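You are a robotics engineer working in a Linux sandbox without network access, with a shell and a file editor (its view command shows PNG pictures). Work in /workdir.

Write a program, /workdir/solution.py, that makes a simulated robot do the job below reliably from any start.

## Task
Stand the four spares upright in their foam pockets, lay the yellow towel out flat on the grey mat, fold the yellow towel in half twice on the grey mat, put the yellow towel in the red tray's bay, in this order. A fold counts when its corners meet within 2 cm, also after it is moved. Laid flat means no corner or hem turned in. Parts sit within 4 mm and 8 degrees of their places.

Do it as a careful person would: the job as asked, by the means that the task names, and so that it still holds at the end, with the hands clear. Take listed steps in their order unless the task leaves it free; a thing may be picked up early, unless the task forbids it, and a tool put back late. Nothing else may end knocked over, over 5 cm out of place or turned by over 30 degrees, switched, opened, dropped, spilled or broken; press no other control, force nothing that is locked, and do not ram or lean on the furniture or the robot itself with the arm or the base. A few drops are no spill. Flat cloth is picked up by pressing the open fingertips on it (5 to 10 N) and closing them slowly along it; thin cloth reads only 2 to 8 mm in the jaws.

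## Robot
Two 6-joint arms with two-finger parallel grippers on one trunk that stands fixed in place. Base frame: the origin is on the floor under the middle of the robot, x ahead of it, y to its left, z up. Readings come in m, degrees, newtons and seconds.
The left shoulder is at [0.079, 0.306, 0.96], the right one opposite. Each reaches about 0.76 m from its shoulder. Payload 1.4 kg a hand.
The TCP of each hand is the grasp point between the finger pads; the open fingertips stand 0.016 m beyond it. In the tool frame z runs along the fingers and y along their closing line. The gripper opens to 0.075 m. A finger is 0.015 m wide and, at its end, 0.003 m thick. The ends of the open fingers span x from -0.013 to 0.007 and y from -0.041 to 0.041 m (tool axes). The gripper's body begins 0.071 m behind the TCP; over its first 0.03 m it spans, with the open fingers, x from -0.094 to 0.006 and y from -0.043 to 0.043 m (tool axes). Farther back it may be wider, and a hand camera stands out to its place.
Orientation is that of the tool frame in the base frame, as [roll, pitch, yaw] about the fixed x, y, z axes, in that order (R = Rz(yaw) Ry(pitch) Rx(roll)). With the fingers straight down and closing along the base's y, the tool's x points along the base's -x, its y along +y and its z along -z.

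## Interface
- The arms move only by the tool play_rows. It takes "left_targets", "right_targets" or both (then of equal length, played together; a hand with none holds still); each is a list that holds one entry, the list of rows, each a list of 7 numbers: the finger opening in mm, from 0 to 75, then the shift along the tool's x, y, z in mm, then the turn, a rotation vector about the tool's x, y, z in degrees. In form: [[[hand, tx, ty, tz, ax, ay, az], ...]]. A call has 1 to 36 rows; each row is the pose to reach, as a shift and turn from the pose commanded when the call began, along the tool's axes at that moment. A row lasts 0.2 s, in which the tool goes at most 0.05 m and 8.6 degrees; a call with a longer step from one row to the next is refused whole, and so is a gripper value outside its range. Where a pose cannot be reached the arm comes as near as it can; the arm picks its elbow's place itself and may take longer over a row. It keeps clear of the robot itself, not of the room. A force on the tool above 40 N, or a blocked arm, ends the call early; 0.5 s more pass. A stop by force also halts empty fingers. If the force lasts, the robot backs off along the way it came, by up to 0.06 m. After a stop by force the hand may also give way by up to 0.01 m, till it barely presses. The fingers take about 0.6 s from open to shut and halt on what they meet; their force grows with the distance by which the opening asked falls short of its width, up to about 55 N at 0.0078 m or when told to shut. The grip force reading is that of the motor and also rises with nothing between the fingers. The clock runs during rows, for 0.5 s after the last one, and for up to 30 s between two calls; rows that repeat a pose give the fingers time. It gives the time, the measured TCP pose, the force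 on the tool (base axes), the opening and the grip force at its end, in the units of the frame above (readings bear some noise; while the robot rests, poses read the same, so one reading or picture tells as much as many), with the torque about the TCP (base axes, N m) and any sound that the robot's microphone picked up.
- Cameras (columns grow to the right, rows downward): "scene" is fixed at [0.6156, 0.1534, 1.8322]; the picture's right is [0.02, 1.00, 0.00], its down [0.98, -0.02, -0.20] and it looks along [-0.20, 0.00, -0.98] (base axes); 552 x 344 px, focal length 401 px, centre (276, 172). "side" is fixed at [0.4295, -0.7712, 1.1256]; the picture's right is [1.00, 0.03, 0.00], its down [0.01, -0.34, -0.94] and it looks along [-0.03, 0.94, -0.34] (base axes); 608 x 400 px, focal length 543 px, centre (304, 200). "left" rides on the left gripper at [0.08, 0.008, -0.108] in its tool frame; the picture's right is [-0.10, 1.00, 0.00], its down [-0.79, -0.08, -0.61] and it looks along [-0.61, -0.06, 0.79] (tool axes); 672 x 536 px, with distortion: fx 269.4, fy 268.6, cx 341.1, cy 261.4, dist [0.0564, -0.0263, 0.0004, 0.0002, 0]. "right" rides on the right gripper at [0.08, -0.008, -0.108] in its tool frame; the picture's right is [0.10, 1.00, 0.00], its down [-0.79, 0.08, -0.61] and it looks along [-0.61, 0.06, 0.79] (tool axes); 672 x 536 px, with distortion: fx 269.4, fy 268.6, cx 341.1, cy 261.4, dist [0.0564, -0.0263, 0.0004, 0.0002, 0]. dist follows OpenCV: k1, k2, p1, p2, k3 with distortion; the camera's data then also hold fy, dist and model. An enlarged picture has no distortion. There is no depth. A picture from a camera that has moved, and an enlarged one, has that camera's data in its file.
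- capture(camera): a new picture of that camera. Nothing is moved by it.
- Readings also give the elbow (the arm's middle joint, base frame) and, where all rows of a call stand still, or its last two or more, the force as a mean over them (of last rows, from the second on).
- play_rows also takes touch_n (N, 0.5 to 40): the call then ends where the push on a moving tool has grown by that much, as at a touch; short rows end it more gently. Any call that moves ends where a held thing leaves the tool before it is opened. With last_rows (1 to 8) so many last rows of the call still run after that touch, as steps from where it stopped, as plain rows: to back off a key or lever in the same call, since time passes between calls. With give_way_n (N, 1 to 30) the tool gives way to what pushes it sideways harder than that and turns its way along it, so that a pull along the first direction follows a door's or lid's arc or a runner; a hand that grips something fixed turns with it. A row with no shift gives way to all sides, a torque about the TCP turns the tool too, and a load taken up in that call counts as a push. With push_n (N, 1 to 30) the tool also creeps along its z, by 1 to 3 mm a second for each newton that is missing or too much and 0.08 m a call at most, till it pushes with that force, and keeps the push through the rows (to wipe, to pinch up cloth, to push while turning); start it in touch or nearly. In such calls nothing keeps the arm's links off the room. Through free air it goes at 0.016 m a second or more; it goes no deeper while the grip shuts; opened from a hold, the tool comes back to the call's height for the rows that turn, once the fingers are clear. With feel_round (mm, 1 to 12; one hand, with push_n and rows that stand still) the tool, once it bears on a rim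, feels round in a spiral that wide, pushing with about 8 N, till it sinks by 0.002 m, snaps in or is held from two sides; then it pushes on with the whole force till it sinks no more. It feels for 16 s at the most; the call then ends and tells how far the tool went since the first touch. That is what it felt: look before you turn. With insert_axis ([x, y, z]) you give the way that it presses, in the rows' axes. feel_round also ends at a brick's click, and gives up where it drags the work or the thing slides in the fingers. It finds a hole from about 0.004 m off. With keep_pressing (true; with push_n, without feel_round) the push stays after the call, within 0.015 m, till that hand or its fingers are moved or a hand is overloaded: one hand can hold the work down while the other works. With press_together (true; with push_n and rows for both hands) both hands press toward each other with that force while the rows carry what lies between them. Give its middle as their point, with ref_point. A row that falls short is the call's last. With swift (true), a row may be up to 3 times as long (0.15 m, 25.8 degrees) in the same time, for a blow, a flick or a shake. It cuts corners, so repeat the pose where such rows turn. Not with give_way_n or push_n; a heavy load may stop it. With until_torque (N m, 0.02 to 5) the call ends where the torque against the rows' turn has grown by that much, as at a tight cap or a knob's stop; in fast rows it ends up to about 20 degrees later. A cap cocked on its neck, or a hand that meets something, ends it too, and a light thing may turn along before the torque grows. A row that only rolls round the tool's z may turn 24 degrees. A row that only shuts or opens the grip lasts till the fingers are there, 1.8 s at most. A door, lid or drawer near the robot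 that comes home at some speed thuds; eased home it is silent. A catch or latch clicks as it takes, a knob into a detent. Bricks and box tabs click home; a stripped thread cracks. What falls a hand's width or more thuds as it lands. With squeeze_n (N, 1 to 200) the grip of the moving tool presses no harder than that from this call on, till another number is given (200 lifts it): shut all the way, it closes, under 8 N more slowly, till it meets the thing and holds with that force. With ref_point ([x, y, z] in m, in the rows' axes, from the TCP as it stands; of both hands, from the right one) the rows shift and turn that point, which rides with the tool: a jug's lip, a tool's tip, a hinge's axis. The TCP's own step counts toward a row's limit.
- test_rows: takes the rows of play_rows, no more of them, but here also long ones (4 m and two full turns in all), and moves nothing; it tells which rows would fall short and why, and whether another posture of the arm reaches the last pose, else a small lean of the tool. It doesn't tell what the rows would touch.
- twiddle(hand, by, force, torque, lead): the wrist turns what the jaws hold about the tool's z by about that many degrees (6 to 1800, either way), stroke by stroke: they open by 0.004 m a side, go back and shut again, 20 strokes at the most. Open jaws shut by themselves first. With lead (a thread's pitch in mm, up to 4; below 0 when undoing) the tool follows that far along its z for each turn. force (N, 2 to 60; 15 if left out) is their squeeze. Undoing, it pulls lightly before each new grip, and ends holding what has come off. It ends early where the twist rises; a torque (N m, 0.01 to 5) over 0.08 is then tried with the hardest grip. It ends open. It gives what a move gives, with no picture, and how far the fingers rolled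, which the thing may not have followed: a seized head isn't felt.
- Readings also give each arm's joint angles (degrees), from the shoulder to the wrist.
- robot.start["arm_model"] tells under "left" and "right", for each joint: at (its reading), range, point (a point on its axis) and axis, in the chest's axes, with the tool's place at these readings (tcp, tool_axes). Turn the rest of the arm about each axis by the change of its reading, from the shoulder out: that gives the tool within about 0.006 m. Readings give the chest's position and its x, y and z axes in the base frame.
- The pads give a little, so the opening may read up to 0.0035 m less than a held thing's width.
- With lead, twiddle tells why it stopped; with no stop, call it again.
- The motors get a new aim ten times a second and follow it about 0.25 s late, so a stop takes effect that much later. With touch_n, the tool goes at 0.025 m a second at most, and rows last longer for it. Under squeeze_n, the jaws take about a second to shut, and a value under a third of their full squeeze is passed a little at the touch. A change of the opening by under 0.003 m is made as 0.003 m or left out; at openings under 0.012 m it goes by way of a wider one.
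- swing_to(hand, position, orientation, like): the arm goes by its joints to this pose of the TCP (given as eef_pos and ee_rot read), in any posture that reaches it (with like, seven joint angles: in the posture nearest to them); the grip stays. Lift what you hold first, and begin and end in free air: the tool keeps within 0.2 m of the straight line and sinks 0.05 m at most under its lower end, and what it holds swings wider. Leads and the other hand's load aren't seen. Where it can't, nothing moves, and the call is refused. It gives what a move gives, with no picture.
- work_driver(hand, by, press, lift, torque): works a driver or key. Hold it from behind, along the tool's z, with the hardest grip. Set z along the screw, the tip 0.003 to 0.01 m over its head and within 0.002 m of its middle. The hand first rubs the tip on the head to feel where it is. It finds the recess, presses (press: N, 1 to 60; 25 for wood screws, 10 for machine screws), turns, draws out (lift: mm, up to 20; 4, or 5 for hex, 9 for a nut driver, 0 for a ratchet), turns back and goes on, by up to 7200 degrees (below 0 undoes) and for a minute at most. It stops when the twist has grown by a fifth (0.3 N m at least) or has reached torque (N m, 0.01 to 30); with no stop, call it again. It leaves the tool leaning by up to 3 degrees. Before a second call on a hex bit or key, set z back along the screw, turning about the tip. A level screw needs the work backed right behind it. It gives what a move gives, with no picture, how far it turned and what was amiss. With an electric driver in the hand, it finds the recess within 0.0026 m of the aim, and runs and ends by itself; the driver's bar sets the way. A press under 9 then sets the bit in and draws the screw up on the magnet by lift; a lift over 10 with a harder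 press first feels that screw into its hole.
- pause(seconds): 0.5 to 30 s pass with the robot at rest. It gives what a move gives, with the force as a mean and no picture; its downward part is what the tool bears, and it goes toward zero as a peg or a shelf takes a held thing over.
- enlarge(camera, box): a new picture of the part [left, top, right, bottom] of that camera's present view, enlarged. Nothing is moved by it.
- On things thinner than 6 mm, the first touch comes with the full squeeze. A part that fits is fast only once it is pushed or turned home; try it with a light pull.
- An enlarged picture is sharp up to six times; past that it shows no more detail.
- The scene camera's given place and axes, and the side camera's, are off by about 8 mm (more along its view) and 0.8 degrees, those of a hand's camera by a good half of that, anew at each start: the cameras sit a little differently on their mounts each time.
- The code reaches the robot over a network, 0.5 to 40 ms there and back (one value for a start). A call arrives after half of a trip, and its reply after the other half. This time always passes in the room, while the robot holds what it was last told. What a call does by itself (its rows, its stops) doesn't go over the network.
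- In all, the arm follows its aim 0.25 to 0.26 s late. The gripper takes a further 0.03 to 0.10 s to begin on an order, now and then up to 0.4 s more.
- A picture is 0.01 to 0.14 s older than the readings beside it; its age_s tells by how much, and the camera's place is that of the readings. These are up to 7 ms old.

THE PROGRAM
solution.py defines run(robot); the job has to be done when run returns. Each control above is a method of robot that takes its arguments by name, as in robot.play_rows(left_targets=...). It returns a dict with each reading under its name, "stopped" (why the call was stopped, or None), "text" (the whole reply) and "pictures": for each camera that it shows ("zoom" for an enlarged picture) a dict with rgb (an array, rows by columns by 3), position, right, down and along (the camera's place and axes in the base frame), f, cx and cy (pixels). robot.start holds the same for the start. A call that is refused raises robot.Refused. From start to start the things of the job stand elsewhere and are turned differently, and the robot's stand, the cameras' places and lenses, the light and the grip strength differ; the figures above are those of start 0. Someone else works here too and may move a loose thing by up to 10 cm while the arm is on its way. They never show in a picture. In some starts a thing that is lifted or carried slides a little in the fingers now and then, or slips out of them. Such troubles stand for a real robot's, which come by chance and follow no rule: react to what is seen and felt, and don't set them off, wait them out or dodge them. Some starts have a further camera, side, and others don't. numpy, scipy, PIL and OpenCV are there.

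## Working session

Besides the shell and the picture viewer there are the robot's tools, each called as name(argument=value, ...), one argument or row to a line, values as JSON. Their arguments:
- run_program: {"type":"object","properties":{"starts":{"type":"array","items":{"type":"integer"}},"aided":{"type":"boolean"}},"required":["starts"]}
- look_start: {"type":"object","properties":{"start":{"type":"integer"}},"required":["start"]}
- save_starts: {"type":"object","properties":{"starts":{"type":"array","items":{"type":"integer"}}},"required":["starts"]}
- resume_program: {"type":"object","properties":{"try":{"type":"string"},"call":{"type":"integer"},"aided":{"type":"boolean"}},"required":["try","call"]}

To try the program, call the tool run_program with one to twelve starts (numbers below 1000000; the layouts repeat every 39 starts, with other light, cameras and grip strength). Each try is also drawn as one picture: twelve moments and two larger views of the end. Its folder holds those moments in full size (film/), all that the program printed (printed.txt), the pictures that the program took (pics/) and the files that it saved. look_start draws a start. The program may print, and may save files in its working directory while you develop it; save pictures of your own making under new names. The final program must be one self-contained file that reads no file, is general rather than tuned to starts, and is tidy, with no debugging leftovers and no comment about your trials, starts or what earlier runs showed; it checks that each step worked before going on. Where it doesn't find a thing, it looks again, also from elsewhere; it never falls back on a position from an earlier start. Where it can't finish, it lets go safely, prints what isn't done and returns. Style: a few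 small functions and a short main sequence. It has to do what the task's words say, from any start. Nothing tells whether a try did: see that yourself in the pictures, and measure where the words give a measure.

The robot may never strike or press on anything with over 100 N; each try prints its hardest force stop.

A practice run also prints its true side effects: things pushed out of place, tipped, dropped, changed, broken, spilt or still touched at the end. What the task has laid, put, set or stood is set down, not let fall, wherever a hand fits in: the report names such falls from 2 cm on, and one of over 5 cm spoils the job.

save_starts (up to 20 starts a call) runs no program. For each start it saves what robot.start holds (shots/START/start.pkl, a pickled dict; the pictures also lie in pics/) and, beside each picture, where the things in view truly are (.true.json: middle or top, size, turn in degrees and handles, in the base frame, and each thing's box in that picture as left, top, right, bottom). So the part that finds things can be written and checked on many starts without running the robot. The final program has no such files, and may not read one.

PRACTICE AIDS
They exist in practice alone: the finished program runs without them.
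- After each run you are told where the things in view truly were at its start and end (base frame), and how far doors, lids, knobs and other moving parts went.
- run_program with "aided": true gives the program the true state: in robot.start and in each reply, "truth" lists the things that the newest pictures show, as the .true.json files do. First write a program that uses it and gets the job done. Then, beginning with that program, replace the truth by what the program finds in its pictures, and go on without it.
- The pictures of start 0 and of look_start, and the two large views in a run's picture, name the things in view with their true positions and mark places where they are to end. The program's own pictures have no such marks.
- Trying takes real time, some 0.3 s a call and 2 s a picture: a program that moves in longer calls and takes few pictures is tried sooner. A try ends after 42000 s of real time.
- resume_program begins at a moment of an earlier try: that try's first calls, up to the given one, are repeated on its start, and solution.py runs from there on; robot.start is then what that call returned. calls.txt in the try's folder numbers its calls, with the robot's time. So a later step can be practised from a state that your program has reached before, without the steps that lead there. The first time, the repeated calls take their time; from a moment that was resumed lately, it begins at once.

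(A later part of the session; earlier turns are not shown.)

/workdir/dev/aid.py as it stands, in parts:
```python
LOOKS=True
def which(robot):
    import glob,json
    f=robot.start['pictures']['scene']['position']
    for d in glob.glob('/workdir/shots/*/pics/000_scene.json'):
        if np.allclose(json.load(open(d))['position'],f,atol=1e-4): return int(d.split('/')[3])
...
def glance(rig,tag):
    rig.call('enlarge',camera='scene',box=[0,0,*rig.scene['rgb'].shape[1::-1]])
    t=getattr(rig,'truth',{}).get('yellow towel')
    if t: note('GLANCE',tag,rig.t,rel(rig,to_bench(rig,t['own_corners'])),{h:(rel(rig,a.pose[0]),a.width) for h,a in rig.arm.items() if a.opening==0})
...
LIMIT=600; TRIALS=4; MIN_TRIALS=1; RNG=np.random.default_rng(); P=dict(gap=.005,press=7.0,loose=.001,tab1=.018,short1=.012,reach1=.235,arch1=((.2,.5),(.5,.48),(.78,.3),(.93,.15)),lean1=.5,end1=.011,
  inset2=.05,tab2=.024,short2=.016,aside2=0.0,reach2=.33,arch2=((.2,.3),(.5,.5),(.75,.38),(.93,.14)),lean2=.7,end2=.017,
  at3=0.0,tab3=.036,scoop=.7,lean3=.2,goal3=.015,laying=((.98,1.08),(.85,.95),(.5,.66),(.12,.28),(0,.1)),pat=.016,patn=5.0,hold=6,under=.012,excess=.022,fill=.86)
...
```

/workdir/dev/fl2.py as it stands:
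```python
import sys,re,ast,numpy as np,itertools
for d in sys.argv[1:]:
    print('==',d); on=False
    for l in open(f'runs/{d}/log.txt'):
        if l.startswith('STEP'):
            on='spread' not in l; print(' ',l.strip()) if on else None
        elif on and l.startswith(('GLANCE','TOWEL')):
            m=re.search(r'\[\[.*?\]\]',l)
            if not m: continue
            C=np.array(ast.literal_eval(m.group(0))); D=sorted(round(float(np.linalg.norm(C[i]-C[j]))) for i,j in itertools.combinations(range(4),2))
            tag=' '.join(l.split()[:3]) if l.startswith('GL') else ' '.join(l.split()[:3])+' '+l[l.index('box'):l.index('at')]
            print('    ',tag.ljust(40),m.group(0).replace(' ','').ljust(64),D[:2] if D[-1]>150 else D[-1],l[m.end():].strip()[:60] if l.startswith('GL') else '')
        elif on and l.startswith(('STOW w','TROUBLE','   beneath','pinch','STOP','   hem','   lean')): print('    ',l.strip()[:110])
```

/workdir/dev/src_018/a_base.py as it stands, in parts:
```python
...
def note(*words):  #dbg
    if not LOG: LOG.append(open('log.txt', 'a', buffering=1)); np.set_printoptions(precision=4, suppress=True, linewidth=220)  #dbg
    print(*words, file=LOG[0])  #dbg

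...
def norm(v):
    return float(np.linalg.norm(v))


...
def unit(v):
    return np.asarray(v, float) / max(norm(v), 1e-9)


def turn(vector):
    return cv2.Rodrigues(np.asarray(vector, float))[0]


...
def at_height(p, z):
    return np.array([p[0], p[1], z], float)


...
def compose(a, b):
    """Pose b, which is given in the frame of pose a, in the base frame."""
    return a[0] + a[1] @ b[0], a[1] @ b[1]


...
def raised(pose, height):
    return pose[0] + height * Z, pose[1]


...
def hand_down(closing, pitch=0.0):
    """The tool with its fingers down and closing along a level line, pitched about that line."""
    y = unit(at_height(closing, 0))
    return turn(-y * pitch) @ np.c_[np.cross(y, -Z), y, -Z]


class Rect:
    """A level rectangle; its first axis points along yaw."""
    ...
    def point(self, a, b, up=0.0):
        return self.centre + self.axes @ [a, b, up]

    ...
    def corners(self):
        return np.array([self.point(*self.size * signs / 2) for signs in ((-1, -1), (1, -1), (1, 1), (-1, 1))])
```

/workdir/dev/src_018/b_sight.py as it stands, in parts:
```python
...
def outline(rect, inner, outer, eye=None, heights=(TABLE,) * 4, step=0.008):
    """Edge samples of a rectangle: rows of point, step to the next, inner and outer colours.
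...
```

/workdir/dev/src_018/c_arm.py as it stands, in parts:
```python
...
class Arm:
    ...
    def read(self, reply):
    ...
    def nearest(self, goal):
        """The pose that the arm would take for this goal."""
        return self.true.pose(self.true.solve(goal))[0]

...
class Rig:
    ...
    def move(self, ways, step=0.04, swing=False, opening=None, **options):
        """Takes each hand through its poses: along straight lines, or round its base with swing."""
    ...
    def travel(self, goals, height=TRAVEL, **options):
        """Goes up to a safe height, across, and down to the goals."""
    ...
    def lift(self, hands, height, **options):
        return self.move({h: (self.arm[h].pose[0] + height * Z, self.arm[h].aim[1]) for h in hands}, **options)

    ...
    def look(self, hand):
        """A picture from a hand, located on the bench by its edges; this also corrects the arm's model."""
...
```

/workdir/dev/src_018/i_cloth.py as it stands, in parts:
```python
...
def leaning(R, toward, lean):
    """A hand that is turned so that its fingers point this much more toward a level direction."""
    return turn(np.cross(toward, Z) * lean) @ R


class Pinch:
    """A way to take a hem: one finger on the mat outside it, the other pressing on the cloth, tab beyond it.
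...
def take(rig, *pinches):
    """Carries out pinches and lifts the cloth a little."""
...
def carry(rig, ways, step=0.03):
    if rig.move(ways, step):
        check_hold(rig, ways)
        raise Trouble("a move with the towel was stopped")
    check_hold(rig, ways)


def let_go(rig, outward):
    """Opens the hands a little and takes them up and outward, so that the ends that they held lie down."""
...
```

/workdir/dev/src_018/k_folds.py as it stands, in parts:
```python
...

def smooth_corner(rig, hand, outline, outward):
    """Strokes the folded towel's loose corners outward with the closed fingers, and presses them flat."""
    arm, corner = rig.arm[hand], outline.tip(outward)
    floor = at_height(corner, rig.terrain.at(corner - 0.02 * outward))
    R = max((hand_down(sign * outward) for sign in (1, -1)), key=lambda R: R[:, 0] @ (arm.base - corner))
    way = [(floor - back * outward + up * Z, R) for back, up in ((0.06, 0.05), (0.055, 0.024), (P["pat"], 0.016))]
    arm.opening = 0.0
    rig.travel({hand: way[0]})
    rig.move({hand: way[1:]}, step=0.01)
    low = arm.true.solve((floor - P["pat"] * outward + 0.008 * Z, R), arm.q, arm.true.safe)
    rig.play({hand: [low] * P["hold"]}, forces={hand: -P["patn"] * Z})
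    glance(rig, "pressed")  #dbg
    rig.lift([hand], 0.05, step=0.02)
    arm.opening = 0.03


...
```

```bash
cd /workdir; for s in 0 2 6 7 17 19; do python3 dev/fl2.py 018_start$s | grep -v -E "hem |lean \[|beneath|arched|drawn|pressed|rest" | cut -c1-150 | sed -E 's/ +/ /g; s/GLANCE //' | grep -A40 -m1 -E "fold_away" | head -24; done; tail -8 runs/018_start17/log.txt
```

```text
 STEP fold_away 127.3
 pinch left [-196, 178, 0] [0.9999 0.0142 0. ] 0.0 True 0.018 pitch 0 lean 7
 pinch right [-190, -170, 0] [0.9999 0.0142 0. ] 0.0 True 0.018 pitch 0 lean 7
 closed 141.0 [[-183,-186,6],[83,-171,3],[72,193,17],[-190,193,4]] [262, 266] {'left': ([-186, 178, 3], 0.
 placed 151.2 [[-84,-166,10],[-71,-161,3],[-67,202,3],[-84,211,17]] [16, 24] {'left': ([-85, 196, 15], 0.00
 let go [[-75,-165,12],[-72,-162,3],[-67,207,3],[-77,210,12]] [10, 14] {}
 TOWEL 38 161.8 box [141. 383.] [[-75,-165,12],[-72,-162,3],[-67,207,3],[-77,210,12]] [10, 14] 
 STEP fold_across 161.8
 pinch left [-126, -166, 0] [0.019 0.9998 0. ] 0.0 True 0.024 pitch 0 lean 14
 closed 174.0 [[-74,-166,12],[-73,-165,3],[-67,204,3],[-79,206,13]] [9, 16] {'left': ([-128, -155, 6], 0.00
 placed 181.9 [[-64,197,19],[-31,48,3],[-66,205,3],[-77,207,13]] [15, 17] {'left': ([-119, 189, 17], 0.0
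 let go [[-65,202,16],[-29,52,3],[-64,208,3],[-75,210,12]] [13, 14] {}
 TOWEL 45 189.6 box [179. 245.] [[-65,202,16],[-29,52,3],[-64,208,3],[-75,210,12]] [13, 14] 
 STEP fold_away 176.6
 pinch left [-168, 195, 0] [1. 0.0074 0. ] 0.0 True 0.018 pitch 0 lean 7
 pinch right [-170, -151, 0] [1. 0.0074 0. ] 0.0 True 0.018 pitch 0 lean 7
 closed 191.2 [[98,-173,10],[-159,-159,9],[-163,209,2],[97,195,18]] [257, 261] {'left': ([-159, 197, 5], 0.
 placed 201.9 [[-36,-175,5],[-52,-173,15],[-66,194,7],[-48,191,16]] [19, 20] {'left': ([-60, 183, 15], 0.00
 let go [[-35,-175,7],[-39,-176,13],[-57,195,9],[-41,192,11]] [7, 16] {}
 TOWEL 43 212.4 box [143. 383.] [[-35,-175,7],[-39,-176,13],[-57,195,9],[-41,192,11]] [7, 16] 
 STEP fold_across 212.4
 pinch left [-90, -180, 0] [-0.0167 0.9999 0. ] 0.0 True 0.024 pitch 0 lean 14
 closed 224.4 [[-37,-176,3],[-29,-163,24],[-57,191,10],[-42,189,11]] [15, 26] {'left': ([-82, -160, 11], 0.0
 placed 233.1 [[-50,174,35],[-45,187,29],[-61,194,9],[-45,192,10]] 35 {'left': ([-95, 173, 21], 0.004)}
 let go [[-48,178,25],[-44,195,16],[-59,195,9],[-44,194,8]] 26 {}
 TOWEL 50 240.6 box [140. 192.] [[-48,178,25],[-44,195,16],[-59,195,9],[-44,194,8]] 26 
 STEP smooth 240.6
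 TOWEL 52 257.0 box [141. 192.] [[-27,187,21],[-28,203,15],[-43,204,9],[-29,202,8]] 26 
 STEP stow 257.0
 pinch right [-106, 22, 0] [0.0473 0.9989 0. ] 0.76 True 0.036 pitch 32 lean 29
 closed 271.0 [[-7,171,10],[-26,212,16],[-41,212,10],[-27,211,8]] 53 {'right': ([-97, 53, 15], 0.0054)}
 STOW w 0.005 {'at3': 0.0, 'tab3': 0.036, 'lean3': 0.2, 'goal3': 0.015}
 hanging 281.0 [[130,-378,107],[157,-245,38],[128,-248,26],[132,-306,49]] [32, 63] {'right': ([111, -328, 217], 0
 placed 285.4 [[75,-394,7],[148,-268,21],[123,-245,15],[95,-325,19]] [34, 73] {'right': ([-61, -335, 25], 0.
 TOWEL 60 292.7 box [230. 158.] [[-77,-450,3],[-14,-350,7],[-44,-332,7],[-53,-413,12]] 123 
 STEP smooth 292.7
 TOWEL 63 305.8 box [221. 174.] [[-58,-468,4],[6,-388,7],[-18,-376,7],[-23,-437,30]] 102 
 STEP fold_away 162.3
 pinch left [-141, 176, 0] [0.9992 0.0412 0. ] 0.0 True 0.018 pitch 0 lean 7
 pinch right [-122, -166, 0] [0.9992 0.0412 0. ] 0.0 True 0.018 pitch 0 lean 7
 closed 176.4 [[147,-173,10],[-116,-180,5],[-132,194,1],[130,198,7]] [262, 263] {'left': ([-129, 180, 5], 0.
 placed 187.3 [[8,-167,7],[-9,-168,17],[-21,206,8],[1,205,5]] [20, 22] {'left': ([-11, 191, 12], 0.00
 let go [[11,-169,6],[8,-166,17],[-13,207,9],[1,204,4]] [12, 15] {}
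 TOWEL 42 202.5 box [140. 379.] [[11,-169,6],[8,-166,17],[-13,207,9],[1,204,4]] [12, 15] 
 STEP fold_across 202.5
 pinch left [-42, -170, 0] [-0.0295 0.9996 0. ] 0.0 True 0.024 pitch 0 lean 14
 closed 214.5 [[9,-161,3],[6,-164,17],[-11,202,9],[2,200,3]] [14, 15] {'left': ([-38, -155, 12], 0.0
 placed 223.5 [[-2,184,29],[-4,193,27],[-10,203,9],[0,202,4]] 31 {'left': ([-50, 180, 27], 0.0039)}
 let go [[1,188,21],[-3,203,17],[-9,203,8],[0,202,3]] 23 {}
 TOWEL 49 231.3 box [142. 192.] [[1,188,21],[-3,203,17],[-9,203,8],[0,202,3]] 23 
 STEP smooth 231.3
 TOWEL 51 247.9 box [142. 194.] [[27,207,20],[24,222,15],[17,223,8],[25,221,3]] 22 
 STEP stow 247.9
 pinch right [-54, 39, 0] [0.0389 0.9992 0. ] 0.48 True 0.036 pitch 16 lean 29
 closed 261.1 [[34,202,19],[25,225,15],[18,226,8],[26,224,3]] 31 {'right': ([-46, 69, 14], 0.0039)}
 STOW w 0.0039 {'at3': 0.0, 'tab3': 0.036, 'lean3': 0.2, 'goal3': 0.015}
 hanging 271.7 [[121,-375,75],[129,-248,20],[115,-262,7],[120,-325,16]] 139 {'right': ([116, -329, 229], 0.0036
 placed 276.0 [[90,-377,7],[147,-244,23],[133,-257,7],[124,-322,11]] 146 {'right': ([-49, -329, 26], 0.0036)
 TOWEL 57 287.9 box [218. 191.] [[11,-385,7],[117,-286,22],[107,-290,7],[65,-351,11]] 146 
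 STEP smooth 287.9
 TOWEL 58 301.9 box [215. 188.] [[24,-406,7],[135,-313,21],[125,-318,7],[77,-376,11]] 145 
 STEP fold_away 258.6
 pinch left [-196, 154, 0] [0.999 0.0456 0. ] 0.0 True 0.018 pitch 0 lean 7
 pinch right [-179, -191, 0] [0.999 0.0456 0. ] 0.0 True 0.018 pitch 0 lean 7
 closed 271.4 [[92,-186,9],[-174,-206,6],[-190,171,3],[74,178,14]] [264, 267] {'left': ([-187, 156, 3], 0.
 placed 281.8 [[-70,-178,3],[-84,-183,17],[-87,193,15],[-75,186,11]] [14, 20] {'left': ([-88, 177, 14], 0.00
 let go [[-70,-177,7],[-70,-179,18],[-84,191,16],[-76,187,10]] [11, 11] {}
 TOWEL 50 293.1 box [141. 391.] [[-70,-177,7],[-70,-179,18],[-84,191,16],[-76,187,10]] [11, 11] 
 STEP fold_across 293.1
 pinch left [-120, -185, 0] [-0.012 0.9999 0. ] 0.0 True 0.024 pitch 0 lean 14
 closed 305.4 [[-69,-183,3],[-65,-173,24],[-83,188,12],[-75,184,9]] [9, 24] {'left': ([-107, -173, 7], 0.00
 placed 314.7 [[-91,152,43],[-82,179,33],[-86,188,12],[-78,184,10]] 48 {'left': ([-123, 162, 26], 0.0048)}
 let go [[-84,171,26],[-79,186,15],[-86,188,10],[-77,185,7]] 25 {}
 TOWEL 57 323.8 box [139. 192.] [[-84,171,26],[-79,186,15],[-86,188,10],[-77,185,7]] 25 
 STEP smooth 323.8
 TOWEL 59 341.0 box [140. 200.] [[-64,187,22],[-66,199,13],[-76,198,8],[-64,199,3]] 22 
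 STEP stow 341.0
 pinch right [-130, 13, 0] [-0.0128 0.9999 0. ] 0.48 True 0.036 pitch 16 lean 29
 closed 353.9 [[-63,186,24],[-66,199,13],[-77,198,9],[-64,200,6]] 24 {'right': ([-125, 41, 12], 0.0075)}
 STOW w 0.0071 {'at3': 0.0, 'tab3': 0.036, 'lean3': 0.2, 'goal3': 0.015}
 hanging 364.3 [[158,-356,90],[150,-313,53],[147,-326,51],[141,-337,46]] 57 {'right': ([119, -326, 246], 0.0071)
 placed 368.8 [[107,-379,21],[138,-337,8],[122,-343,13],[120,-352,12]] 54 {'right': ([-50, -332, 26], 0.0065)}
 TOWEL 67 376.0 box [209. 163.] [[108,-379,21],[138,-337,8],[123,-343,13],[120,-352,12]] 53 
 STEP smooth 376.0
 TOWEL 70 390.6 box [208. 167.] [[134,-404,21],[150,-355,7],[144,-364,15],[146,-374,12]] 53 
 STEP fold_away 202.8
 pinch left [-182, 200, 0] [ 0.9982 -0.0603 0. ] 0.0 True 0.018 pitch 0 lean 7
 pinch right [-208, -142, 0] [ 0.9982 -0.0603 0. ] 0.0 True 0.018 pitch 0 lean 7
 closed 216.3 [[84,204,9],[-175,213,5],[-206,-155,5],[64,-169,6]] [259, 270] {'left': ([-173, 200, 3], 0.
 placed 226.7 [[-65,205,5],[-81,203,18],[-81,-167,15],[-69,-166,3]] [17, 21] {'left': ([-82, 193, 18], 0.00
 let go [[-66,209,6],[-74,207,13],[-75,-164,13],[-73,-167,5]] [9, 11] {}
 TOWEL 46 236.7 box [139. 381.] [[-66,209,6],[-74,207,13],[-75,-164,13],[-73,-167,5]] [9, 11] 
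 STEP fold_across 236.7
 pinch left [-127, -169, 0] [0.0205 0.9998 0. ] 0.42 True 0.024 pitch 24 lean 14
 closed 248.9 [[-67,202,6],[-79,195,13],[-75,-168,12],[-76,-172,5]] [8, 16] {'left': ([-124, -158, 10], 0.0
 placed 258.1 [[-66,203,4],[-77,196,9],[-72,186,11],[-73,174,25]] 36 {'left': ([-115, 183, 20], 0.0056)}
 let go [[-67,204,5],[-78,199,10],[-77,195,25],[-73,183,31]] 34 {}
 TOWEL 53 266.4 box [138. 195.] [[-67,204,5],[-78,199,10],[-77,195,25],[-73,183,31]] 34 
 STEP smooth 266.4
 TOWEL 55 284.6 box [142. 195.] [[-44,222,5],[-54,218,10],[-49,219,16],[-45,207,19]] 21 
 STEP stow 284.6
 pinch right [-120, 39, 0] [0.0489 0.9988 0. ] 0.1 True 0.036 pitch 0 lean 23
 closed 297.9 [[-46,221,5],[-56,217,10],[-52,220,16],[-45,198,16]] 26 {'right': ([-115, 71, 10], 0.009)}
 STOW w 0.0084 {'at3': 0.0, 'tab3': 0.036, 'lean3': 0.2, 'goal3': 0.015}
 hanging 308.7 [[113,-374,53],[123,-359,62],[147,-347,64],[142,-382,100]] 56 {'right': ([119, -325, 232], 0.0078)
 placed 313.2 [[106,-388,8],[107,-371,15],[117,-359,19],[93,-393,14]] 42 {'right': ([-45, -329, 29], 0.0078)}
 TOWEL 63 320.3 box [205. 146.] [[105,-388,8],[107,-371,15],[117,-359,19],[90,-394,14]] 44 
 STEP smooth 320.3
 STEP fold_away 205.4
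 pinch left [-66, 186, 0] [ 0.999 -0.0457 0. ] 0.0 True 0.018 pitch 0 lean 7
 pinch right [-85, -163, 0] [ 0.999 -0.0457 0. ] 0.0 True 0.018 pitch 0 lean 7
 closed 219.2 [[189,-177,3],[-78,-173,6],[-57,203,3],[209,184,3]] [267, 267] {'left': ([-56, 186, 4], 0.0
 placed 229.8 [[44,-167,3],[27,-169,18],[27,207,12],[40,200,3]] [17, 23] {'left': ([25, 191, 15], 0.003
 let go [[46,-167,3],[40,-167,12],[30,206,9],[41,201,3]] [11, 13] {}
 TOWEL 43 239.9 box [144. 384.] [[46,-167,3],[40,-167,12],[30,206,9],[41,201,3]] [11, 13] 
 STEP fold_across 239.9
 pinch left [-11, -175, 0] [-0.0061 1. 0. ] 0.0 True 0.024 pitch 0 lean 14
 closed 252.4 [[39,-166,3],[37,-164,17],[29,204,9],[41,200,3]] [14, 14] {'left': ([-10, -162, 9], 0.00
 placed 261.7 [[30,176,37],[35,193,29],[29,205,9],[41,200,3]] 43 {'left': ([-11, 179, 22], 0.0042)}
 let go [[36,185,28],[36,201,16],[29,204,9],[41,200,3]] 30 {}
 TOWEL 50 269.8 box [141. 192.] [[36,185,28],[36,201,16],[29,204,9],[41,200,3]] 30 
 STEP smooth 269.8
 TOWEL 52 287.6 box [142. 194.] [[66,204,23],[65,219,15],[58,223,9],[69,218,3]] 25 
 STEP stow 287.6
 pinch right [-21, 37, 0] [0.1003 0.995 0. ] 0.1 True 0.036 pitch 0 lean 23
 closed 299.7 [[70,189,25],[63,220,15],[57,223,9],[69,219,3]] 40 {'right': ([-17, 62, 11], 0.0084)}
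 STOW w 0.008 {'at3': 0.0, 'tab3': 0.036, 'lean3': 0.2, 'goal3': 0.015}
 hanging 310.5 [[116,-403,94],[119,-374,44],[106,-392,43],[78,-405,49]] 59 {'right': ([109, -337, 229], 0.0076)
 placed 314.6 [[77,-409,18],[120,-376,18],[111,-395,13],[97,-416,7]] 54 {'right': ([-59, -336, 25], 0.0076)}
 TOWEL 60 321.8 box [211. 145.] [[79,-410,18],[122,-376,18],[112,-395,13],[98,-416,7]] 55 
 STEP smooth 321.8
 TOWEL 63 336.2 box [212. 151.] [[78,-420,15],[123,-378,18],[113,-397,13],[99,-417,7]] 62 
                                                                         ~~~~~~~~~^^^^^
  File "/workdir/src/i_cloth.py", line 167, in see_towel
    outline = Outline(rig.overview(work_centre(rig) - 0.03 * X, 0.27))
  File "/workdir/src/h_outline.py", line 25, in __init__
    raise Trouble("the towel is not in view")
<run_path>.Trouble: the towel is not in view

END 334.5
```

```bash
cd /workdir; ls runs/014_start9 | head; sed -n 1,5p runs/018_start1/calls.txt; grep -n -E " 15[67]\.| 12[12]\.| 16[0-3]\." runs/018_start1/calls.txt | head -20; cat src/d_room.py; which gcc cc g++ clang; nproc
```

```text
pics
1 4.4 s play_rows
2 4.5 s capture
3 11.3 s play_rows
4 11.3 s capture
5 11.4 s capture
70:70 122.2 s play_rows
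71:71 122.2 s enlarge
72:72 122.2 s enlarge
101:101 156.6 s play_rows
102:102 157.7 s play_rows
103:103 157.8 s enlarge
104:104 157.8 s enlarge
105:105 163.7 s play_rows
106:106 163.7 s capture


# ---------------------------------------------------------------- room for the hands

@functools.cache
def hand_points(opening):
    """Points on the outside of a hand, in tool axes from the middle between its fingertips."""
    points = [[0.087 + a, b, -0.133 + c] for a, b, c in 0.017 * np.r_[np.eye(3), -np.eye(3)]]
    points += [[x, 0, -0.135] for x in (0.02, 0.045)]
    for up in (0.0, 0.008, 0.016, 0.026, 0.04, 0.056, 0.071):
        back, thick = np.interp(up, [0, 0.04, 0.058, 0.071], [0.009, 0.04, 0.06, 0.094]), 0.003 + 0.54 * up
        for x in np.linspace(0.007, -back, 2 + int(back / 0.012)):
            points += [[x, side * (opening / 2 + t), -up] for side in (-1, 1) for t in (0, thick / 2, thick)]
    points += [[x, y, -0.08] for x in (-0.094, -0.044, 0.006) for y in (-0.043, 0, 0.043)]
    points += [[-0.044 + 0.035 * a, 0.035 * b, -up] for a, b, _ in map(heading, range(6)) for up in (0.13, 0.19)]
    return np.array(points)


class Terrain:
    """A map of the heights on the bench."""

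    STEP, MIDDLE, SIZE = 0.002, np.array([0.5, 0.1, TABLE]), (1.0, 1.6)

    def __init__(self, bench, spares):
        self.grid = level_grid(self.MIDDLE, self.SIZE, self.STEP)
        self.table = Rect(bench.mat.point(TABLE_SHIFT, 0), bench.mat.yaw, TABLE_SIZE)
        walled = np.abs(self.table.local(self.grid)[..., 1]) > TABLE_SIZE[1] / 2 + 0.01
        self.tops = np.where(walled, TABLE + 0.17, TABLE).astype(np.float32)
        for rect in (bench.board, bench.tray, bench.foam, bench.bay, Rect(DECK_TOP * Z, 0, DECK_SIZE)):
            self.cover(rect.corners(), rect.centre[2])
        for spare in spares:
            self.cover(placed(bench.foam.pose, section(spare.size + 0.005) + spare.pocket * Y), POCKET_FLOOR)

    def cells(self, points):
        cells = np.rint((np.asarray(points)[..., :2] - self.grid[0, 0, :2]) / self.STEP).astype(np.int32)
        return np.clip(cells, 0, np.subtract(self.tops.shape, 1), dtype=np.int32)

    def cover(self, points, top):
        cv2.fillConvexPoly(self.tops, cv2.convexHull(self.cells(points)[:, ::-1].copy()), float(top))

    def heap_up(self, view, colour, height):
        """Adds the heaps of cloth of this colour that a view shows."""
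        mask = (view.classes_at(view.project(self.grid + 0.015 * Z)) & colour > 0).astype(np.uint8)
        mask = cv2.morphologyEx(mask, cv2.MORPH_CLOSE, np.ones((5, 5)))
        depth = cv2.distanceTransform(cv2.morphologyEx(mask, cv2.MORPH_OPEN, np.ones((13, 13))), cv2.DIST_L2, 3)
        self.tops = np.maximum(self.tops, TABLE + np.minimum(height, np.sqrt(depth * self.STEP * 2.2 * height)))

    def including(self, spares):
        terrain = copy.copy(self)
        terrain.tops = self.tops.copy()
        for points in (placed(spare.pose, spare.hull) for spare in spares if spare.pose):
            terrain.cover(points, points[:, 2].max())
        return terrain

    def at(self, points):
        cells = self.cells(points)
        return self.tops[cells[..., 0], cells[..., 1]]

    def gaps(self, points, margin=0.0):
        """How high points are above the highest ground within a margin."""
        shifts = margin * np.array([X, Y, -X, -Y]) if margin else [0.0]
        return points[..., 2] - np.max([self.at(points + shift) for shift in shifts], 0)

    def hides(self, points):
        return self.gaps(points, 0.006) < -0.004
2which: no gcc in (/usr/local/sbin:/usr/local/bin:/usr/sbin:/usr/bin:/sbin:/bin)
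which: no cc in (/usr/local/sbin:/usr/local/bin:/usr/sbin:/usr/bin:/sbin:/bin)
which: no g++ in (/usr/local/sbin:/usr/local/bin:/usr/sbin:/usr/bin:/sbin:/bin)
which: no clang in (/usr/local/sbin:/usr/local/bin:/usr/sbin:/usr/bin:/sbin:/bin)
```

```bash
cd /workdir; cat src/b_sight.py; cat dev/t5.py dev/fake.py
```

```text
# ---------------------------------------------------------------- pictures

GREY, DARK, WHITE, WOOD, RED, PALE, YELLOW, AMBER, GREEN, NAVY, BLUE, UNSEEN = (1 << i for i in range(12))
DULL, ANY = GREY | DARK | WHITE, UNSEEN - 1


class View:
    """A picture with its camera, and a colour class for each pixel."""

    def __init__(self, picture, pose=None):
        self.picture, self.rgb = picture, picture["rgb"].astype(np.float32)
        self.pose = pose or self.stated_pose(picture)
        self.focal = np.array([picture["f"], picture.get("fy", picture["f"])])
        self.middle = np.array([picture["cx"], picture["cy"]]) - 0.5
        self.dist = np.array(picture.get("dist", np.zeros(5)), float)
        self.limit = np.array(self.rgb.shape[1::-1]) - 1

    @staticmethod
    def stated_pose(picture):
        u, _, v = np.linalg.svd(np.c_[picture["right"], picture["down"], picture["along"]])
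        return np.array(picture["position"], float), u @ v

    def project(self, points, pose=None):
        eye, R = pose or self.pose
        P = (np.asarray(points, float) - eye) @ R
        flat = np.clip(P[..., :2] / np.maximum(P[..., 2:], 1e-6), -3, 3)
        x, y = flat[..., 0], flat[..., 1]
        r = np.minimum(x * x + y * y, 2.8)
        k1, k2, p1, p2, _ = self.dist
        g = 1 + k1 * r + k2 * r * r
        bent = [x * g + 2 * p1 * x * y + p2 * (r + 2 * x * x), y * g + p1 * (r + 2 * y * y) + 2 * p2 * x * y]
        return np.stack(bent, -1) * self.focal + self.middle

    def rays(self, pixels):
        K = np.array([[self.focal[0], 0, self.middle[0]], [0, self.focal[1], self.middle[1]], [0, 0, 1]])
        flat = cv2.undistortPoints(np.asarray(pixels, float).reshape(-1, 1, 2), K, self.dist).reshape(-1, 2)
        return np.c_[flat, np.ones(len(flat))] @ self.pose[1].T

    def on_level(self, pixels, z):
        rays = self.rays(pixels)
        return self.pose[0] + rays * ((z - self.pose[0][2]) / rays[:, 2])[:, None]

    def holds(self, pixels, margin=0):
        return ((pixels >= margin) & (pixels <= self.limit - margin)).all(-1)

    def sample(self, image, pixels):
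        at = np.asarray(pixels, np.float32)
        grid = at.reshape(-1, at.shape[-2], 2)
        values = cv2.remap(image, grid[..., 0], grid[..., 1], cv2.INTER_LINEAR, borderMode=cv2.BORDER_REPLICATE)
        return values.reshape(at.shape[:-1] + image.shape[2:])

    def classes_at(self, pixels):
        i = np.clip(np.rint(pixels), 0, self.limit).astype(int)
        return np.where(self.holds(pixels), self.classes[i[..., 1], i[..., 0]], UNSEEN)

    def tones(self):
        light = np.log(cv2.GaussianBlur(self.rgb, (0, 0), 0.8) + 4)
        return np.dstack([light[..., 0] - light[..., 1], light[..., 2] - light[..., 1], light[..., 1]])

    def find_grey(self, centre, size):
        """The tone of the mat, which is sought in a square round the centre."""
        pixels = self.project(level_grid(centre, (size, size), 0.016).reshape(-1, 3))
        seen = self.sample(self.tones(), pixels)[self.holds(pixels)]
        seen = seen[(np.abs(seen[:, 0] + 0.06) < 0.15) & (seen[:, 1] > -0.08) & (seen[:, 1] < 0.4)]
        if len(seen) < 10:
            raise Trouble("the mat is not in view")
        return np.median(seen[seen[:, 2] > np.percentile(seen[:, 2], 90) - 0.45], 0)

    def classify(self, grey):
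        """Sorts the pixels by their colour relative to that of the mat."""
        self.grey, self.tone = grey, self.tones() - np.float32(grey)
        red, blue, bright = self.tone.transpose(2, 0, 1)
        rules = {RED: (red > 0.5) & (blue > -0.5) & (bright + red > -1.2), YELLOW: (blue < -0.6) & (red > 0.05),
                 AMBER: (blue < -0.47) & (red > 0.25), GREEN: (red < -0.45) & (blue < -0.25),
                 BLUE: (blue > 0.3) & (blue + 0.55 * red > 0.21) | (blue > 0.42),
                 NAVY: (blue > 0.18) & (red < -0.13), DARK: bright < -0.8, PALE: (red < -0.06) & (blue < -0.05),
                 WOOD: (blue < -0.19) & (red > 0.04), WHITE: (blue < 0.25 * (bright - 0.3).clip(-0.2)) & (red < 0.14)}
        self.classes = np.select(list(rules.values()), list(rules), GREY).astype(np.int16)
        return self

    def edge_offsets(self, pixels, normals, inner, outer, reach):
        """How far along each normal the picture changes from the inner colours to the outer ones.

        Where these are the same, it has to get brighter."""
        steps = np.arange(-reach - 4, reach + 5)
        probes = pixels[:, None] + steps[None, :, None] * normals[:, None]
        classes, colours = self.classes_at(probes), self.sample(self.rgb, probes)
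        before, after = classes & inner[:, None] > 0, classes & outer[:, None] > 0
        slope = np.zeros(classes.shape)
        slope[:, 1:-1] = np.linalg.norm(colours[:, 2:] - colours[:, :-2], axis=2)
        score = slope / (1 + (steps / (0.7 * reach + 1)) ** 2)
        score[:, 4:-4] *= before[:, 1:-7] & before[:, 2:-6] & after[:, 6:-2] & after[:, 7:-1]
        score[:, 1:-1] *= (inner != outer)[:, None] | (colours[:, 2:, 1] > colours[:, :-2, 1])
        rows, peak = np.arange(len(pixels)), score[:, 4:-4].argmax(1) + 4
        a, b, c = (slope[rows, peak + k] for k in (-1, 0, 1))
        return steps[peak] + np.clip(0.5 * (a - c) / np.minimum(a - 2 * b + c, -1e-3), -1, 1), score[rows, peak] > 3


def level_grid(centre, size, step):
    a, b = (np.arange(-s / 2, s / 2 + 1e-6, step) for s in size)
    return centre + np.stack(np.meshgrid(a, b, [0], indexing="ij"), -1)[:, :, 0]


def outline(rect, inner, outer, eye=None, heights=(TABLE,) * 4, step=0.008):
    """Edge samples of a rectangle: rows of point, step to the next, inner and outer colours.

    With an eye, the sides that face it are taken at these heights."""
    rows, corners = [], rect.corners()
    for a, b, height in zip(corners, np.roll(corners, -1, 0), heights):
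        points = np.linspace(a, b, round(norm(b - a) / step + 0.1))[1:-1]
        if eye is not None and (eye - a) @ np.cross(b - a, Z) > 0:
            points[:, 2] = height
        rows.append(np.c_[points, np.tile([*(points[1] - points[0]), inner, outer], (len(points), 1))])
    return np.vstack(rows)


def tray_edges(tray, eye, step=0.008):
    foam = Rect(at_height(tray.point(FOAM_SHIFT, 0), FOAM_TOP), tray.yaw, FOAM_SIZE)
    return np.vstack([outline(tray, RED, DULL | WOOD, eye, step=step),
                      outline(foam, DULL, RED, eye, (TRAY_RIM, BAY_FLOOR, TRAY_RIM, TRAY_RIM), step)])


def fit_edges(view, model, prior, reaches):
    """Finds the parameters with which model(parameters), a camera pose and edge samples, fits the view.

    Returns them with their covariance and the indices of the samples that agree."""
    x, stiffness = np.zeros(len(prior)), np.linalg.inv(prior)
    for reach in reaches:
        pose, edges = model(x)
        pixels = view.project(edges[:, :3], pose)
        along = view.project(edges[:, :3] + 0.1 * edges[:, 3:6], pose) - pixels
        normals = along[:, ::-1] * [-1, 1] / np.linalg.norm(along, axis=1, keepdims=True).clip(1e-9)
        offsets, found = view.edge_offsets(pixels, normals, *edges[:, 6:].T.astype(int), reach)
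        nudged = (model(x + d) for d in np.eye(len(x)) * 1e-6)
        moves = [((view.project(e[:, :3], p) - pixels) * normals).sum(1) / 1e-6 for p, e in nudged]
        misfit, J, step = -offsets[found], np.transpose(moves)[found], np.zeros(len(x))
        for share in (0.5, 0.35, 0.25, 0.18, 0.18):
            error, scale = misfit + J @ step, max(0.6, reach * share)
            weight = 1 / (2 * scale * (1 + (error / scale) ** 2)) ** 2
            H = J.T @ (J * weight[:, None]) + stiffness
            step -= np.linalg.solve(H, J.T @ (weight * error) + stiffness @ (x + step))
        x = x + step
    return x, np.linalg.inv(H), np.flatnonzero(found)[np.abs(misfit + J @ step) < 0.4 * reach]


def spread(*sigmas):
    return np.diag(np.hstack(sigmas).astype(float) ** 2)


def find_rect(view, size, z, own, around):
    """The rectangle of this size, in front of the robot, that best holds its own colours within the others."""
    step, rim = 0.005, 7
    centre = np.array([0.45, 0.1, z])
    cells = np.rint(np.array(size) / step).astype(int)
    best = -np.inf, None
    for yaw in np.radians(np.arange(-87, 91, 3)):
        grid = centre + level_grid(np.zeros(3), (1.4, 1.4), step) @ turn(Z * yaw).T
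        classes = view.classes_at(view.project(grid))
        score = ((classes & own > 0).astype(np.float32) - (classes & around > 0)) * (grid[..., 0] > 0.17)
        inside, ringed = (cv2.boxFilter(score, -1, tuple((cells + k)[::-1].tolist()), normalize=False,
                                        borderType=cv2.BORDER_CONSTANT) for k in (0, 2 * rim))
        total = inside - (ringed - inside).clip(0) - 0.7 * (ringed - inside).clip(max=0)
        peak = np.unravel_index(total.argmax(), total.shape)
        if total[peak] > best[0]:
            best = total[peak], Rect(grid[peak], yaw, size)
    return best[1]


class Bench:
    """Where the mat, the tray and the board lie, and where the scene camera truly is."""

    def __init__(self, picture):
        view = View(picture)
        view.classify(view.find_grey([0.45, 0.1, TABLE], 0.5))
        self.mat = find_rect(view, MAT_SIZE, TABLE, GREY, WOOD)
        self.grey = view.classify(view.find_grey(self.mat.centre, 0.42)).grey
        self.eye = view.pose
        self.find_loose(view)
        self.refine(view, camera=1.0)

    def follow(self, view):
        """Finds the tray and the board anew if a scene view no longer shows them where they were."""
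        strange = [np.mean(view.classes_at(view.project(placed(rect.pose, level_grid(0 * Z, rect.size, 0.01))))
                           & (WOOD | GREY) > 0) for rect in (self.bay, self.board)]
        if strange[0] > 0.1 or strange[1] > 0.15:
            note("MOVED", strange)  #dbg
            self.find_loose(view)
        self.refine(view, camera=0.01)

    def find_loose(self, view):
        self.tray = find_rect(view, TRAY_SIZE, TRAY_RIM, RED, GREY | WOOD)
        self.board = find_rect(view, BOARD_SIZE, BOARD_TOP, PALE, GREY | WOOD)

    @property
    def foam(self):
        return Rect(at_height(self.tray.point(FOAM_SHIFT, 0), FOAM_TOP), self.tray.yaw, FOAM_SIZE)

    @property
    def bay(self):
        return Rect(at_height(self.tray.point(BAY_SHIFT, 0), BAY_FLOOR), self.tray.yaw, BAY_SIZE)

    def edges(self, eye, rects=None):
        mat, tray, board = rects or (self.mat, self.tray, self.board)
        return np.vstack([outline(mat, DULL, WOOD), outline(board, PALE | WHITE, GREY | DARK | WOOD),
                          tray_edges(tray, eye)])

    def refine(self, view, camera):
        def guess(x):
            rects = [Rect(r.centre + [a, b, 0], r.yaw + c, r.size)
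                     for r, (a, b, c) in zip((self.mat, self.tray, self.board), x[6:].reshape(3, 3))]
            return shifted(self.eye, x[:6], self.eye[0]), rects

        def model(x):
            pose, rects = guess(x)
            return pose, self.edges(self.eye[0], rects)

        prior = spread([0.01 * camera] * 3, [0.014 * camera] * 3, [0.02, 0.02, 0.05] * 3)
        self.eye, (self.mat, self.tray, self.board) = guess(fit_edges(view, model, prior, (12, 8, 5, 3, 3))[0])
exec(open('/workdir/dev/fake.py').read())
RealOutline=Outline; SH=[None]
class V:
    def project(s,p): return p
    def holds(s,p,m): return np.array([True])
def Outline(view,height=0):
    P=SH[0]; P=np.array(P() if callable(P) else P); P=np.c_[P[:,:2],np.full(len(P),TABLE+LAYER)]; o=RealOutline.__new__(RealOutline); ring=np.vstack([P,P[:1]])
    a=np.cross(P,np.roll(P,-1,0))[:,2].sum()/2; ring=ring[::int(np.sign(a))]; o.area=abs(a); o.view=V(); o.bulk=lambda p:0
    way=np.r_[0,np.cumsum(np.linalg.norm(np.diff(ring,axis=0),axis=1))]; o.points=np.transpose([np.interp(np.arange(0,way[-1],0.002),way,c) for c in ring.T]); o.centre=o.points.mean(0); o.exposure=lambda c,e:np.random.rand(); return o
def glance(*a): pass
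Pinch.check=lambda s,v:None
spans=[]
def kite():
    h=[h for h in HANDS if holds_cloth(rig.arm[h])][0]; sg=SIDE[h]; tip=rig.arm[h].pose[0][:2]-0.3*unit([0.22,0.26*sg])
    return tip+np.array([(0,0),(0,.1),(.1,.2),(.15,.15),(.1,0)])*[1,sg]
gap0=Line.gap
def gap(s):
    if not hasattr(s,'lim'): s.lim=spans.pop(0)
    return min(gap0(s),s.lim)
Line.gap=gap
tu=take_upper_flap
def take_upper_flap(rig,line):
    SH[0]=w+np.array([(.06,-.22),(.06,.22),(-.15,.07),(-.1,.0),(-.15,-.07)]); return tu(rig,line)
tl=take_lowest_corner
def take_lowest_corner(rig,h):
    SH[0]=kite; return tl(rig,h)
def fa(rig,o):
    SH[0]=Rect(S,0.02,(.14,.378)).corners(); fold_away(rig,o)
for k in map(int,sys.argv[2:]):
    rig=fake_rig(k); 
    for sp in rig.spares: sp.pose=sp.seat(rig.bench.foam.pose)
    rig.terrain=Terrain(rig.bench,rig.spares).including(rig.spares); M=rig.bench.mat.centre[:2]; W=work_centre(rig); w=W[:2]; print('=====',k,M,W)
    S=W.copy(); S[0]=max(.24,M[0]-.27)+.13
    spans[:]=[0.23,0.46,0.35,0.35]; low=[0]; play=rig.play
    def pl(paths,*a,**kw):
        for h,path in paths.items():
            for q in path:
                pose=rig.arm[h].true.pose(q)[0]; g=rig.terrain.gaps(placed(pose,hand_points(round(max(.008,rig.arm[h].opening),3)))); 
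                if g.min()<-0.008 and g.min()<low[0]-0.003: low[0]=g.min(); print('  COLLIDES',h,pose[0],round(g.min(),3))
        return play(paths,*a,**kw)
    rig.play=pl
    steps=((M+np.array([(-.028,-.164),(-.02,-.09),(0.02,0),(0,.08),(-.1,.07),(-.12,0),(-.1,-.15)]),spread_towel),(Rect(W,0.2,(.275,.37)).corners(),spread_towel),(Rect(W,0.02,(.28,.378)).corners(),fa),(Rect(S,0.02,(.14,.378)).corners(),fold_across),
      (Rect(S+(0,.094,0),0.02,(.14,.19)).corners(),lambda r,o:smooth_corner(r,'left',o,unit(X+Y))),(Rect(S+(0,.094,0),0.02,(.14,.19)).corners(),stow),(Rect(rig.bench.bay.centre,0.02,(.19,.14)).corners(),lambda r,o:smooth_corner(r,'right',o,unit(X-Y))))
    for shape,f in steps[int(sys.argv[1]):]:
        try:
            SH[0]=shape; low[0]=0; f(rig,see_towel(rig)); a=rig.arm; print('   end tilt',[np.degrees(np.arcsin(a[h].pose[1][:2,2])).round() for h in HANDS])
        except Trouble as e: print('END',e)
    print('time',rig.t)
exec(open('/workdir/dev/lib.py').read())
exec(open('/workdir/dev/aid.py').read()); LOOKS=False
VERB=[0]
def note(*a):
    if VERB[0] or not str(a[0]).startswith('   '): print(*a)
class Fake:
    def __init__(s,k):
        s.start=pickle.load(open(f'/workdir/shots/{k}/start.pkl','rb')); s.t=0; s.w={h:0.075 for h in HANDS}; s.rig=None; s.maxspan=1; s.pos={}
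    def play_rows(s,**kw):
        r={'stopped':None}; n=0
        for h in HANDS:
            a=s.rig.arm[h]
            if h not in s.pos: s.pos[h]=[a.command,a.q.copy()]
            if h+'_targets' in kw:
                rows=np.array(kw[h+'_targets'][0]); n=len(rows); assert n<=36
                d=np.diff(np.vstack([np.zeros(7),rows]),axis=0); assert np.linalg.norm(d[:,1:4],axis=1).max()<50.01 and np.linalg.norm(d[:,4:],axis=1).max()<8.7*1.6,'step'
                (p,R),q=s.pos[h]; tcp=p-FINGERTIP*R[:,2]; row=rows[-1]; R2=R@turn(np.radians(row[4:])); pose=(tcp+R@row[1:4]/1000+FINGERTIP*R2[:,2],R2)
                qq=q
                for row in rows:
                    R3=R@turn(np.radians(row[4:])); qc=a.stated.solve((tcp+R@row[1:4]/1000+FINGERTIP*R3[:,2],R3),qq,a.stated.range); qq=qc
                    q=np.clip(q,qc-a.sag-SLACK+BACKLASH,qc-a.sag+SLACK-BACKLASH)
                s.pos[h]=[pose,q]; s.w[h]=max(row[0]/1000,0.003)
            q=s.pos[h][1]; p,R=a.stated.pose(q)[0]; ang=np.zeros(7); ang[JOINTS]=np.degrees(q)
            r.update({h+'_eef_pos':p-FINGERTIP*R[:,2],h+'_ee_rot':Rotation.from_matrix(R).as_euler('xyz',degrees=True),h+'_joint angles':ang,h+'_grip_width':s.w[h],h+'_gripper_force':50,h+'_force':[0,0,0]})
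        s.t+=0.2*n+0.5; r['t']=round(s.t,1); return r
def true_bench(k):
    T=truth(k); B=Bench.__new__(Bench); B.eye=None
    B.mat=Rect(T['grey mat']['top'],0,MAT_SIZE); B.tray=Rect(at_height(T['red call-out tray']['centre'],TRAY_RIM),0,TRAY_SIZE); B.board=Rect(at_height(T['narrow spares board']['centre'],BOARD_TOP),np.radians(T['narrow spares board']['yaw']+90),BOARD_SIZE)
    return B,T
def fake_rig(k):
    f=Fake(k); rig=Rig(f); f.rig=rig; rig.bench,rig.T=true_bench(k); rig.look=lambda h:None; rig.overview=lambda *a:None; rig.kept=0; rig.t=0
    move=rig.move
    def mv(ways,*a,**kw):
        r=move(ways,*a,**kw)
        for h,w in ways.items():
            for g in (w if isinstance(w,list) else [w]):
                p,R=rig.arm[h].nearest(g)
                if norm(p-g[0])>0.003: print('  UNREACHED',h,g[0],round(norm(p-g[0]),3))
        return r
    rig.move=mv
    return rig
```

```bash
cd /workdir; python3 - <<'E'
import re
s=open('src/k_folds.py').read()
i=s.index('def smooth_corner')
s=s[:i]+'''def turn_bundle(rig, outline):
    """Presses the folded towel's loose corners down, and slides it round till they face the tray."""
    arm, box, bench = rig.arm["left"], outline.box(), rig.bench
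    goal = Rect([max(0.28, bench.mat.corners()[:, 0].min() + 0.012) + BUNDLE[1] / 2,
                 bench.tray.corners()[:, 1].max() + 0.07 + BUNDLE[0] / 2, TABLE], bench.bay.yaw - np.pi / 2, BUNDLE)
    diagonal = unit([1, 1, 0])
    hold = np.r_[box.size / 2, P["pressz"]] - (P["pat"] + 0.0375) * diagonal, hand_down(diagonal * [-1, -1, 0])
    way = [compose((at_height(box.centre + (goal.centre - box.centre) * shift, TABLE),
                    turn(Z * (box.yaw + (goal.yaw - box.yaw) * twist))), hold)
           for shift, twist in ((0, 0), (0.25, 0), (0.5, 0.33), (0.75, 0.67), (1, 1))]
    arm.opening = 0.075
    rig.travel({"left": raised(way[0], 0.045)})
    rig.move({"left": way[0]}, step=0.012)
    glance(rig, "pressed")  #dbg
    rig.move({"left": way[1:]}, step=0.018, forces={"left": -P["patn"] * Z})
    if LOOKS: rig.look("left"); glance(rig, "slid")  #dbg
    rig.lift(["left"], 0.05, step=0.02)


def stow(rig, outline, bay=None):
    """Takes the folded towel by all its hems at the loose corners, and lays it in the bay."""
    box, bay = outline.box(), bay or rig.bench.bay
    ahead, inward, _ = box.axes.T
    hem = outline.nearest(box.point(box.size[0] / 2 - P["at3"], -box.size[1] / 2))
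    pinch = Pinch(rig, "right", hem, inward, -X, 4, P["tab3"], steady=True, scoop=P["scoop"])
    take(rig, pinch)
    note("STOW w", rig.arm["right"].width)  #dbg
    held = at_height(pinch.hem + P["held3"] * inward, TABLE)
    tail = at_height(box.point(-box.size[0] / 2, box.size[1] / 2) - held, 0)
    length, spin = norm(tail), turn(Z * (bay.yaw - box.yaw))

    def pose(place, back, up, spin=np.eye(3)):
        R = turn(-inward * P["pitch3"] * min(1, up)) @ hand_down(pinch.closing)
        R = leaning(R, inward, np.interp(up, [0, 1], [P["lean4"], P["lean3"]]))
        return place + spin @ tail * back + up * length * Z, spin @ R

    goal = bay.point(P["goal3"], 0) + spin @ at_height(held - box.centre, 0)
    carry(rig, {"right": [pose(held, *point) for point in P["lifting"]]}, step=0.025)
    carry(rig, {"right": pose(goal, P["laying"][0][0], P["lifting"][-1][1], spin)}, step=0.025)
    if LOOKS: rig.look("right"); glance(rig, "hanging")  #dbg
    carry(rig, {"right": [pose(goal, *point, spin) for point in P["laying"]]}, step=0.02)
    if LOOKS: rig.look("right"); glance(rig, "placed")  #dbg
    let_go(rig, {"right": -spin @ inward})
'''
open('src/k_folds.py','w').write(s)
s=open('dev/aid.py').read()
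s=s.replace("inset2=.05,tab2=.024,short2=.016","inset2=.018,tab2=.024,short2=.012").replace("lean2=.7,end2=.017","lean2=.95,end2=.019")
s=re.sub(r"at3=0.0,tab3.*hold=6,","at3=.026,tab3=.032,scoop=.7,held3=.018,lean3=.15,lean4=.7,pitch3=.35,goal3=0.0,lifting=((.25,.45),(.6,.9),(.75,1.35)),laying=((1.0,1.1),(.88,.95),(.52,.66),(.14,.28),(0,.1)),pat=.022,patn=4.0,pressz=.009,",s)
s=s.replace("f=robot.start['pictures']['scene']['position']","p=robot.start['pictures']; f=p.get('scene',p.get('zoom'))['position']")
open('dev/aid.py','w').write(s)
s=open('dev/t5.py').read()
s=s.replace("lambda r,o:smooth_corner(r,'left',o,unit(X+Y))),(Rect(S+(0,.094,0),0.02,(.14,.19)).corners(),stow),(Rect(rig.bench.bay.centre,0.02,(.19,.14)).corners(),lambda r,o:smooth_corner(r,'right',o,unit(X-Y))))","turn_bundle),(Rect([max(.28,M[0]-.213)+.097,M[1]-.075,0],0.02,(.19,.14)).corners(),stow))")
open('dev/t5.py','w').write(s)
E
python3 dev/t5.py 3 17 0 9 14 2 2>&1 | cut -c1-170 | grep -v TOWEL
```

```text
===== 17 [0.54  0.085] [0.4725 0.1    0.735 ]
pinch left [-84, -173, 0] [-0.02    0.9998  0.    ] 0.56 True 0.024 pitch 32 lean 14
  COLLIDES left [ 0.4341 -0.0523  0.7201] -0.02
FOLD left start [-66, -173, 3] end [-74, 205, 3] b [-92, 193, 0] w 0.003
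   end tilt [array([  1., -54.]), array([ 0., -0.])]
   end tilt [array([ 0., -0.]), array([ 0., -0.])]
pinch right [-46, -144, 0] [-0.02    0.9998  0.    ] 0.0 True 0.032 pitch 0 lean 19
  COLLIDES right [ 0.4939 -0.035   0.74  ] -0.009
  COLLIDES right [ 0.4816 -0.0433  0.7176] -0.022
STOW w 0.003
   end tilt [array([ 0., -0.]), array([25., 30.])]
time 74.8
===== 0 [0.54  0.185] [0.4725 0.2    0.735 ]
pinch left [-84, -173, 0] [-0.02    0.9998  0.    ] 0.14 True 0.024 pitch 8 lean 14
  COLLIDES left [0.4488 0.04   0.7263] -0.011
FOLD left start [-66, -173, 3] end [-74, 205, 3] b [-92, 193, 0] w 0.003
   end tilt [array([ 11., -46.]), array([ 0., -0.])]
   end tilt [array([-0.,  0.]), array([ 0., -0.])]
pinch right [-46, -144, 0] [-0.02    0.9998  0.    ] 0.14 True 0.032 pitch 8 lean 19
  COLLIDES right [0.4939 0.065  0.7411] -0.008
  COLLIDES right [0.473  0.0498 0.7106] -0.029
STOW w 0.003
   end tilt [array([-0.,  0.]), array([20., 35.])]
time 74.8
===== 9 [0.39  0.135] [0.4375 0.15   0.735 ]
pinch left [36, -173, 0] [-0.02    0.9998  0.    ] 0.28 True 0.024 pitch 16 lean 14
  COLLIDES left [ 0.4133 -0.0082  0.7267] -0.012
FOLD left start [54, -173, 3] end [46, 205, 3] b [28, 193, 0] w 0.003
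   end tilt [array([  4., -52.]), array([ 0., -0.])]
   end tilt [array([-0.,  0.]), array([ 0., -0.])]
pinch right [57, -144, 0] [-0.02    0.9998  0.    ] 0.0 True 0.032 pitch 0 lean 19
  COLLIDES right [0.4469 0.015  0.74  ] -0.009
  COLLIDES right [0.4336 0.004  0.7182] -0.021
STOW w 0.003
   end tilt [array([ 0., -0.]), array([ 2., 37.])]
time 74.2
===== 14 [0.39  0.235] [0.4375 0.25   0.735 ]
pinch left [36, -173, 0] [-0.02    0.9998  0.    ] 0.0 True 0.024 pitch 0 lean 14
  COLLIDES left [0.4246 0.0867 0.7283] -0.008
FOLD left start [54, -173, 3] end [46, 205, 3] b [28, 193, 0] w 0.003
   end tilt [array([ 13., -42.]), array([0., 0.])]
   end tilt [array([ 0., -0.]), array([0., 0.])]
pinch right [57, -144, 0] [-0.02    0.9998  0.    ] 0.1 True 0.032 pitch 0 lean 25
  COLLIDES right [0.4469 0.1147 0.74  ] -0.009
  COLLIDES right [0.4326 0.0995 0.7115] -0.028
STOW w 0.003
   end tilt [array([ 0., -0.]), array([ 2., 37.])]
time 73.6
===== 2 [0.49  0.235] [0.4375 0.2457 0.735 ]
pinch left [-64, -177, 0] [-0.02    0.9998  0.    ] 0.0 True 0.024 pitch 0 lean 14
  COLLIDES left [0.4246 0.0824 0.7281] -0.009
FOLD left start [-46, -177, 3] end [-54, 201, 3] b [-72, 189, 0] w 0.003
   end tilt [array([ 13., -42.]), array([0., 0.])]
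   end tilt [array([ 0., -0.]), array([0., 0.])]
pinch right [-43, -144, 0] [-0.02    0.9998  0.    ] 0.1 True 0.032 pitch 0 lean 25
  COLLIDES right [0.4469 0.1147 0.74  ] -0.009
  COLLIDES right [0.4326 0.0995 0.7114] -0.028
STOW w 0.003
   end tilt [array([ 0., -0.]), array([ 8., 37.])]
time 73.8
```

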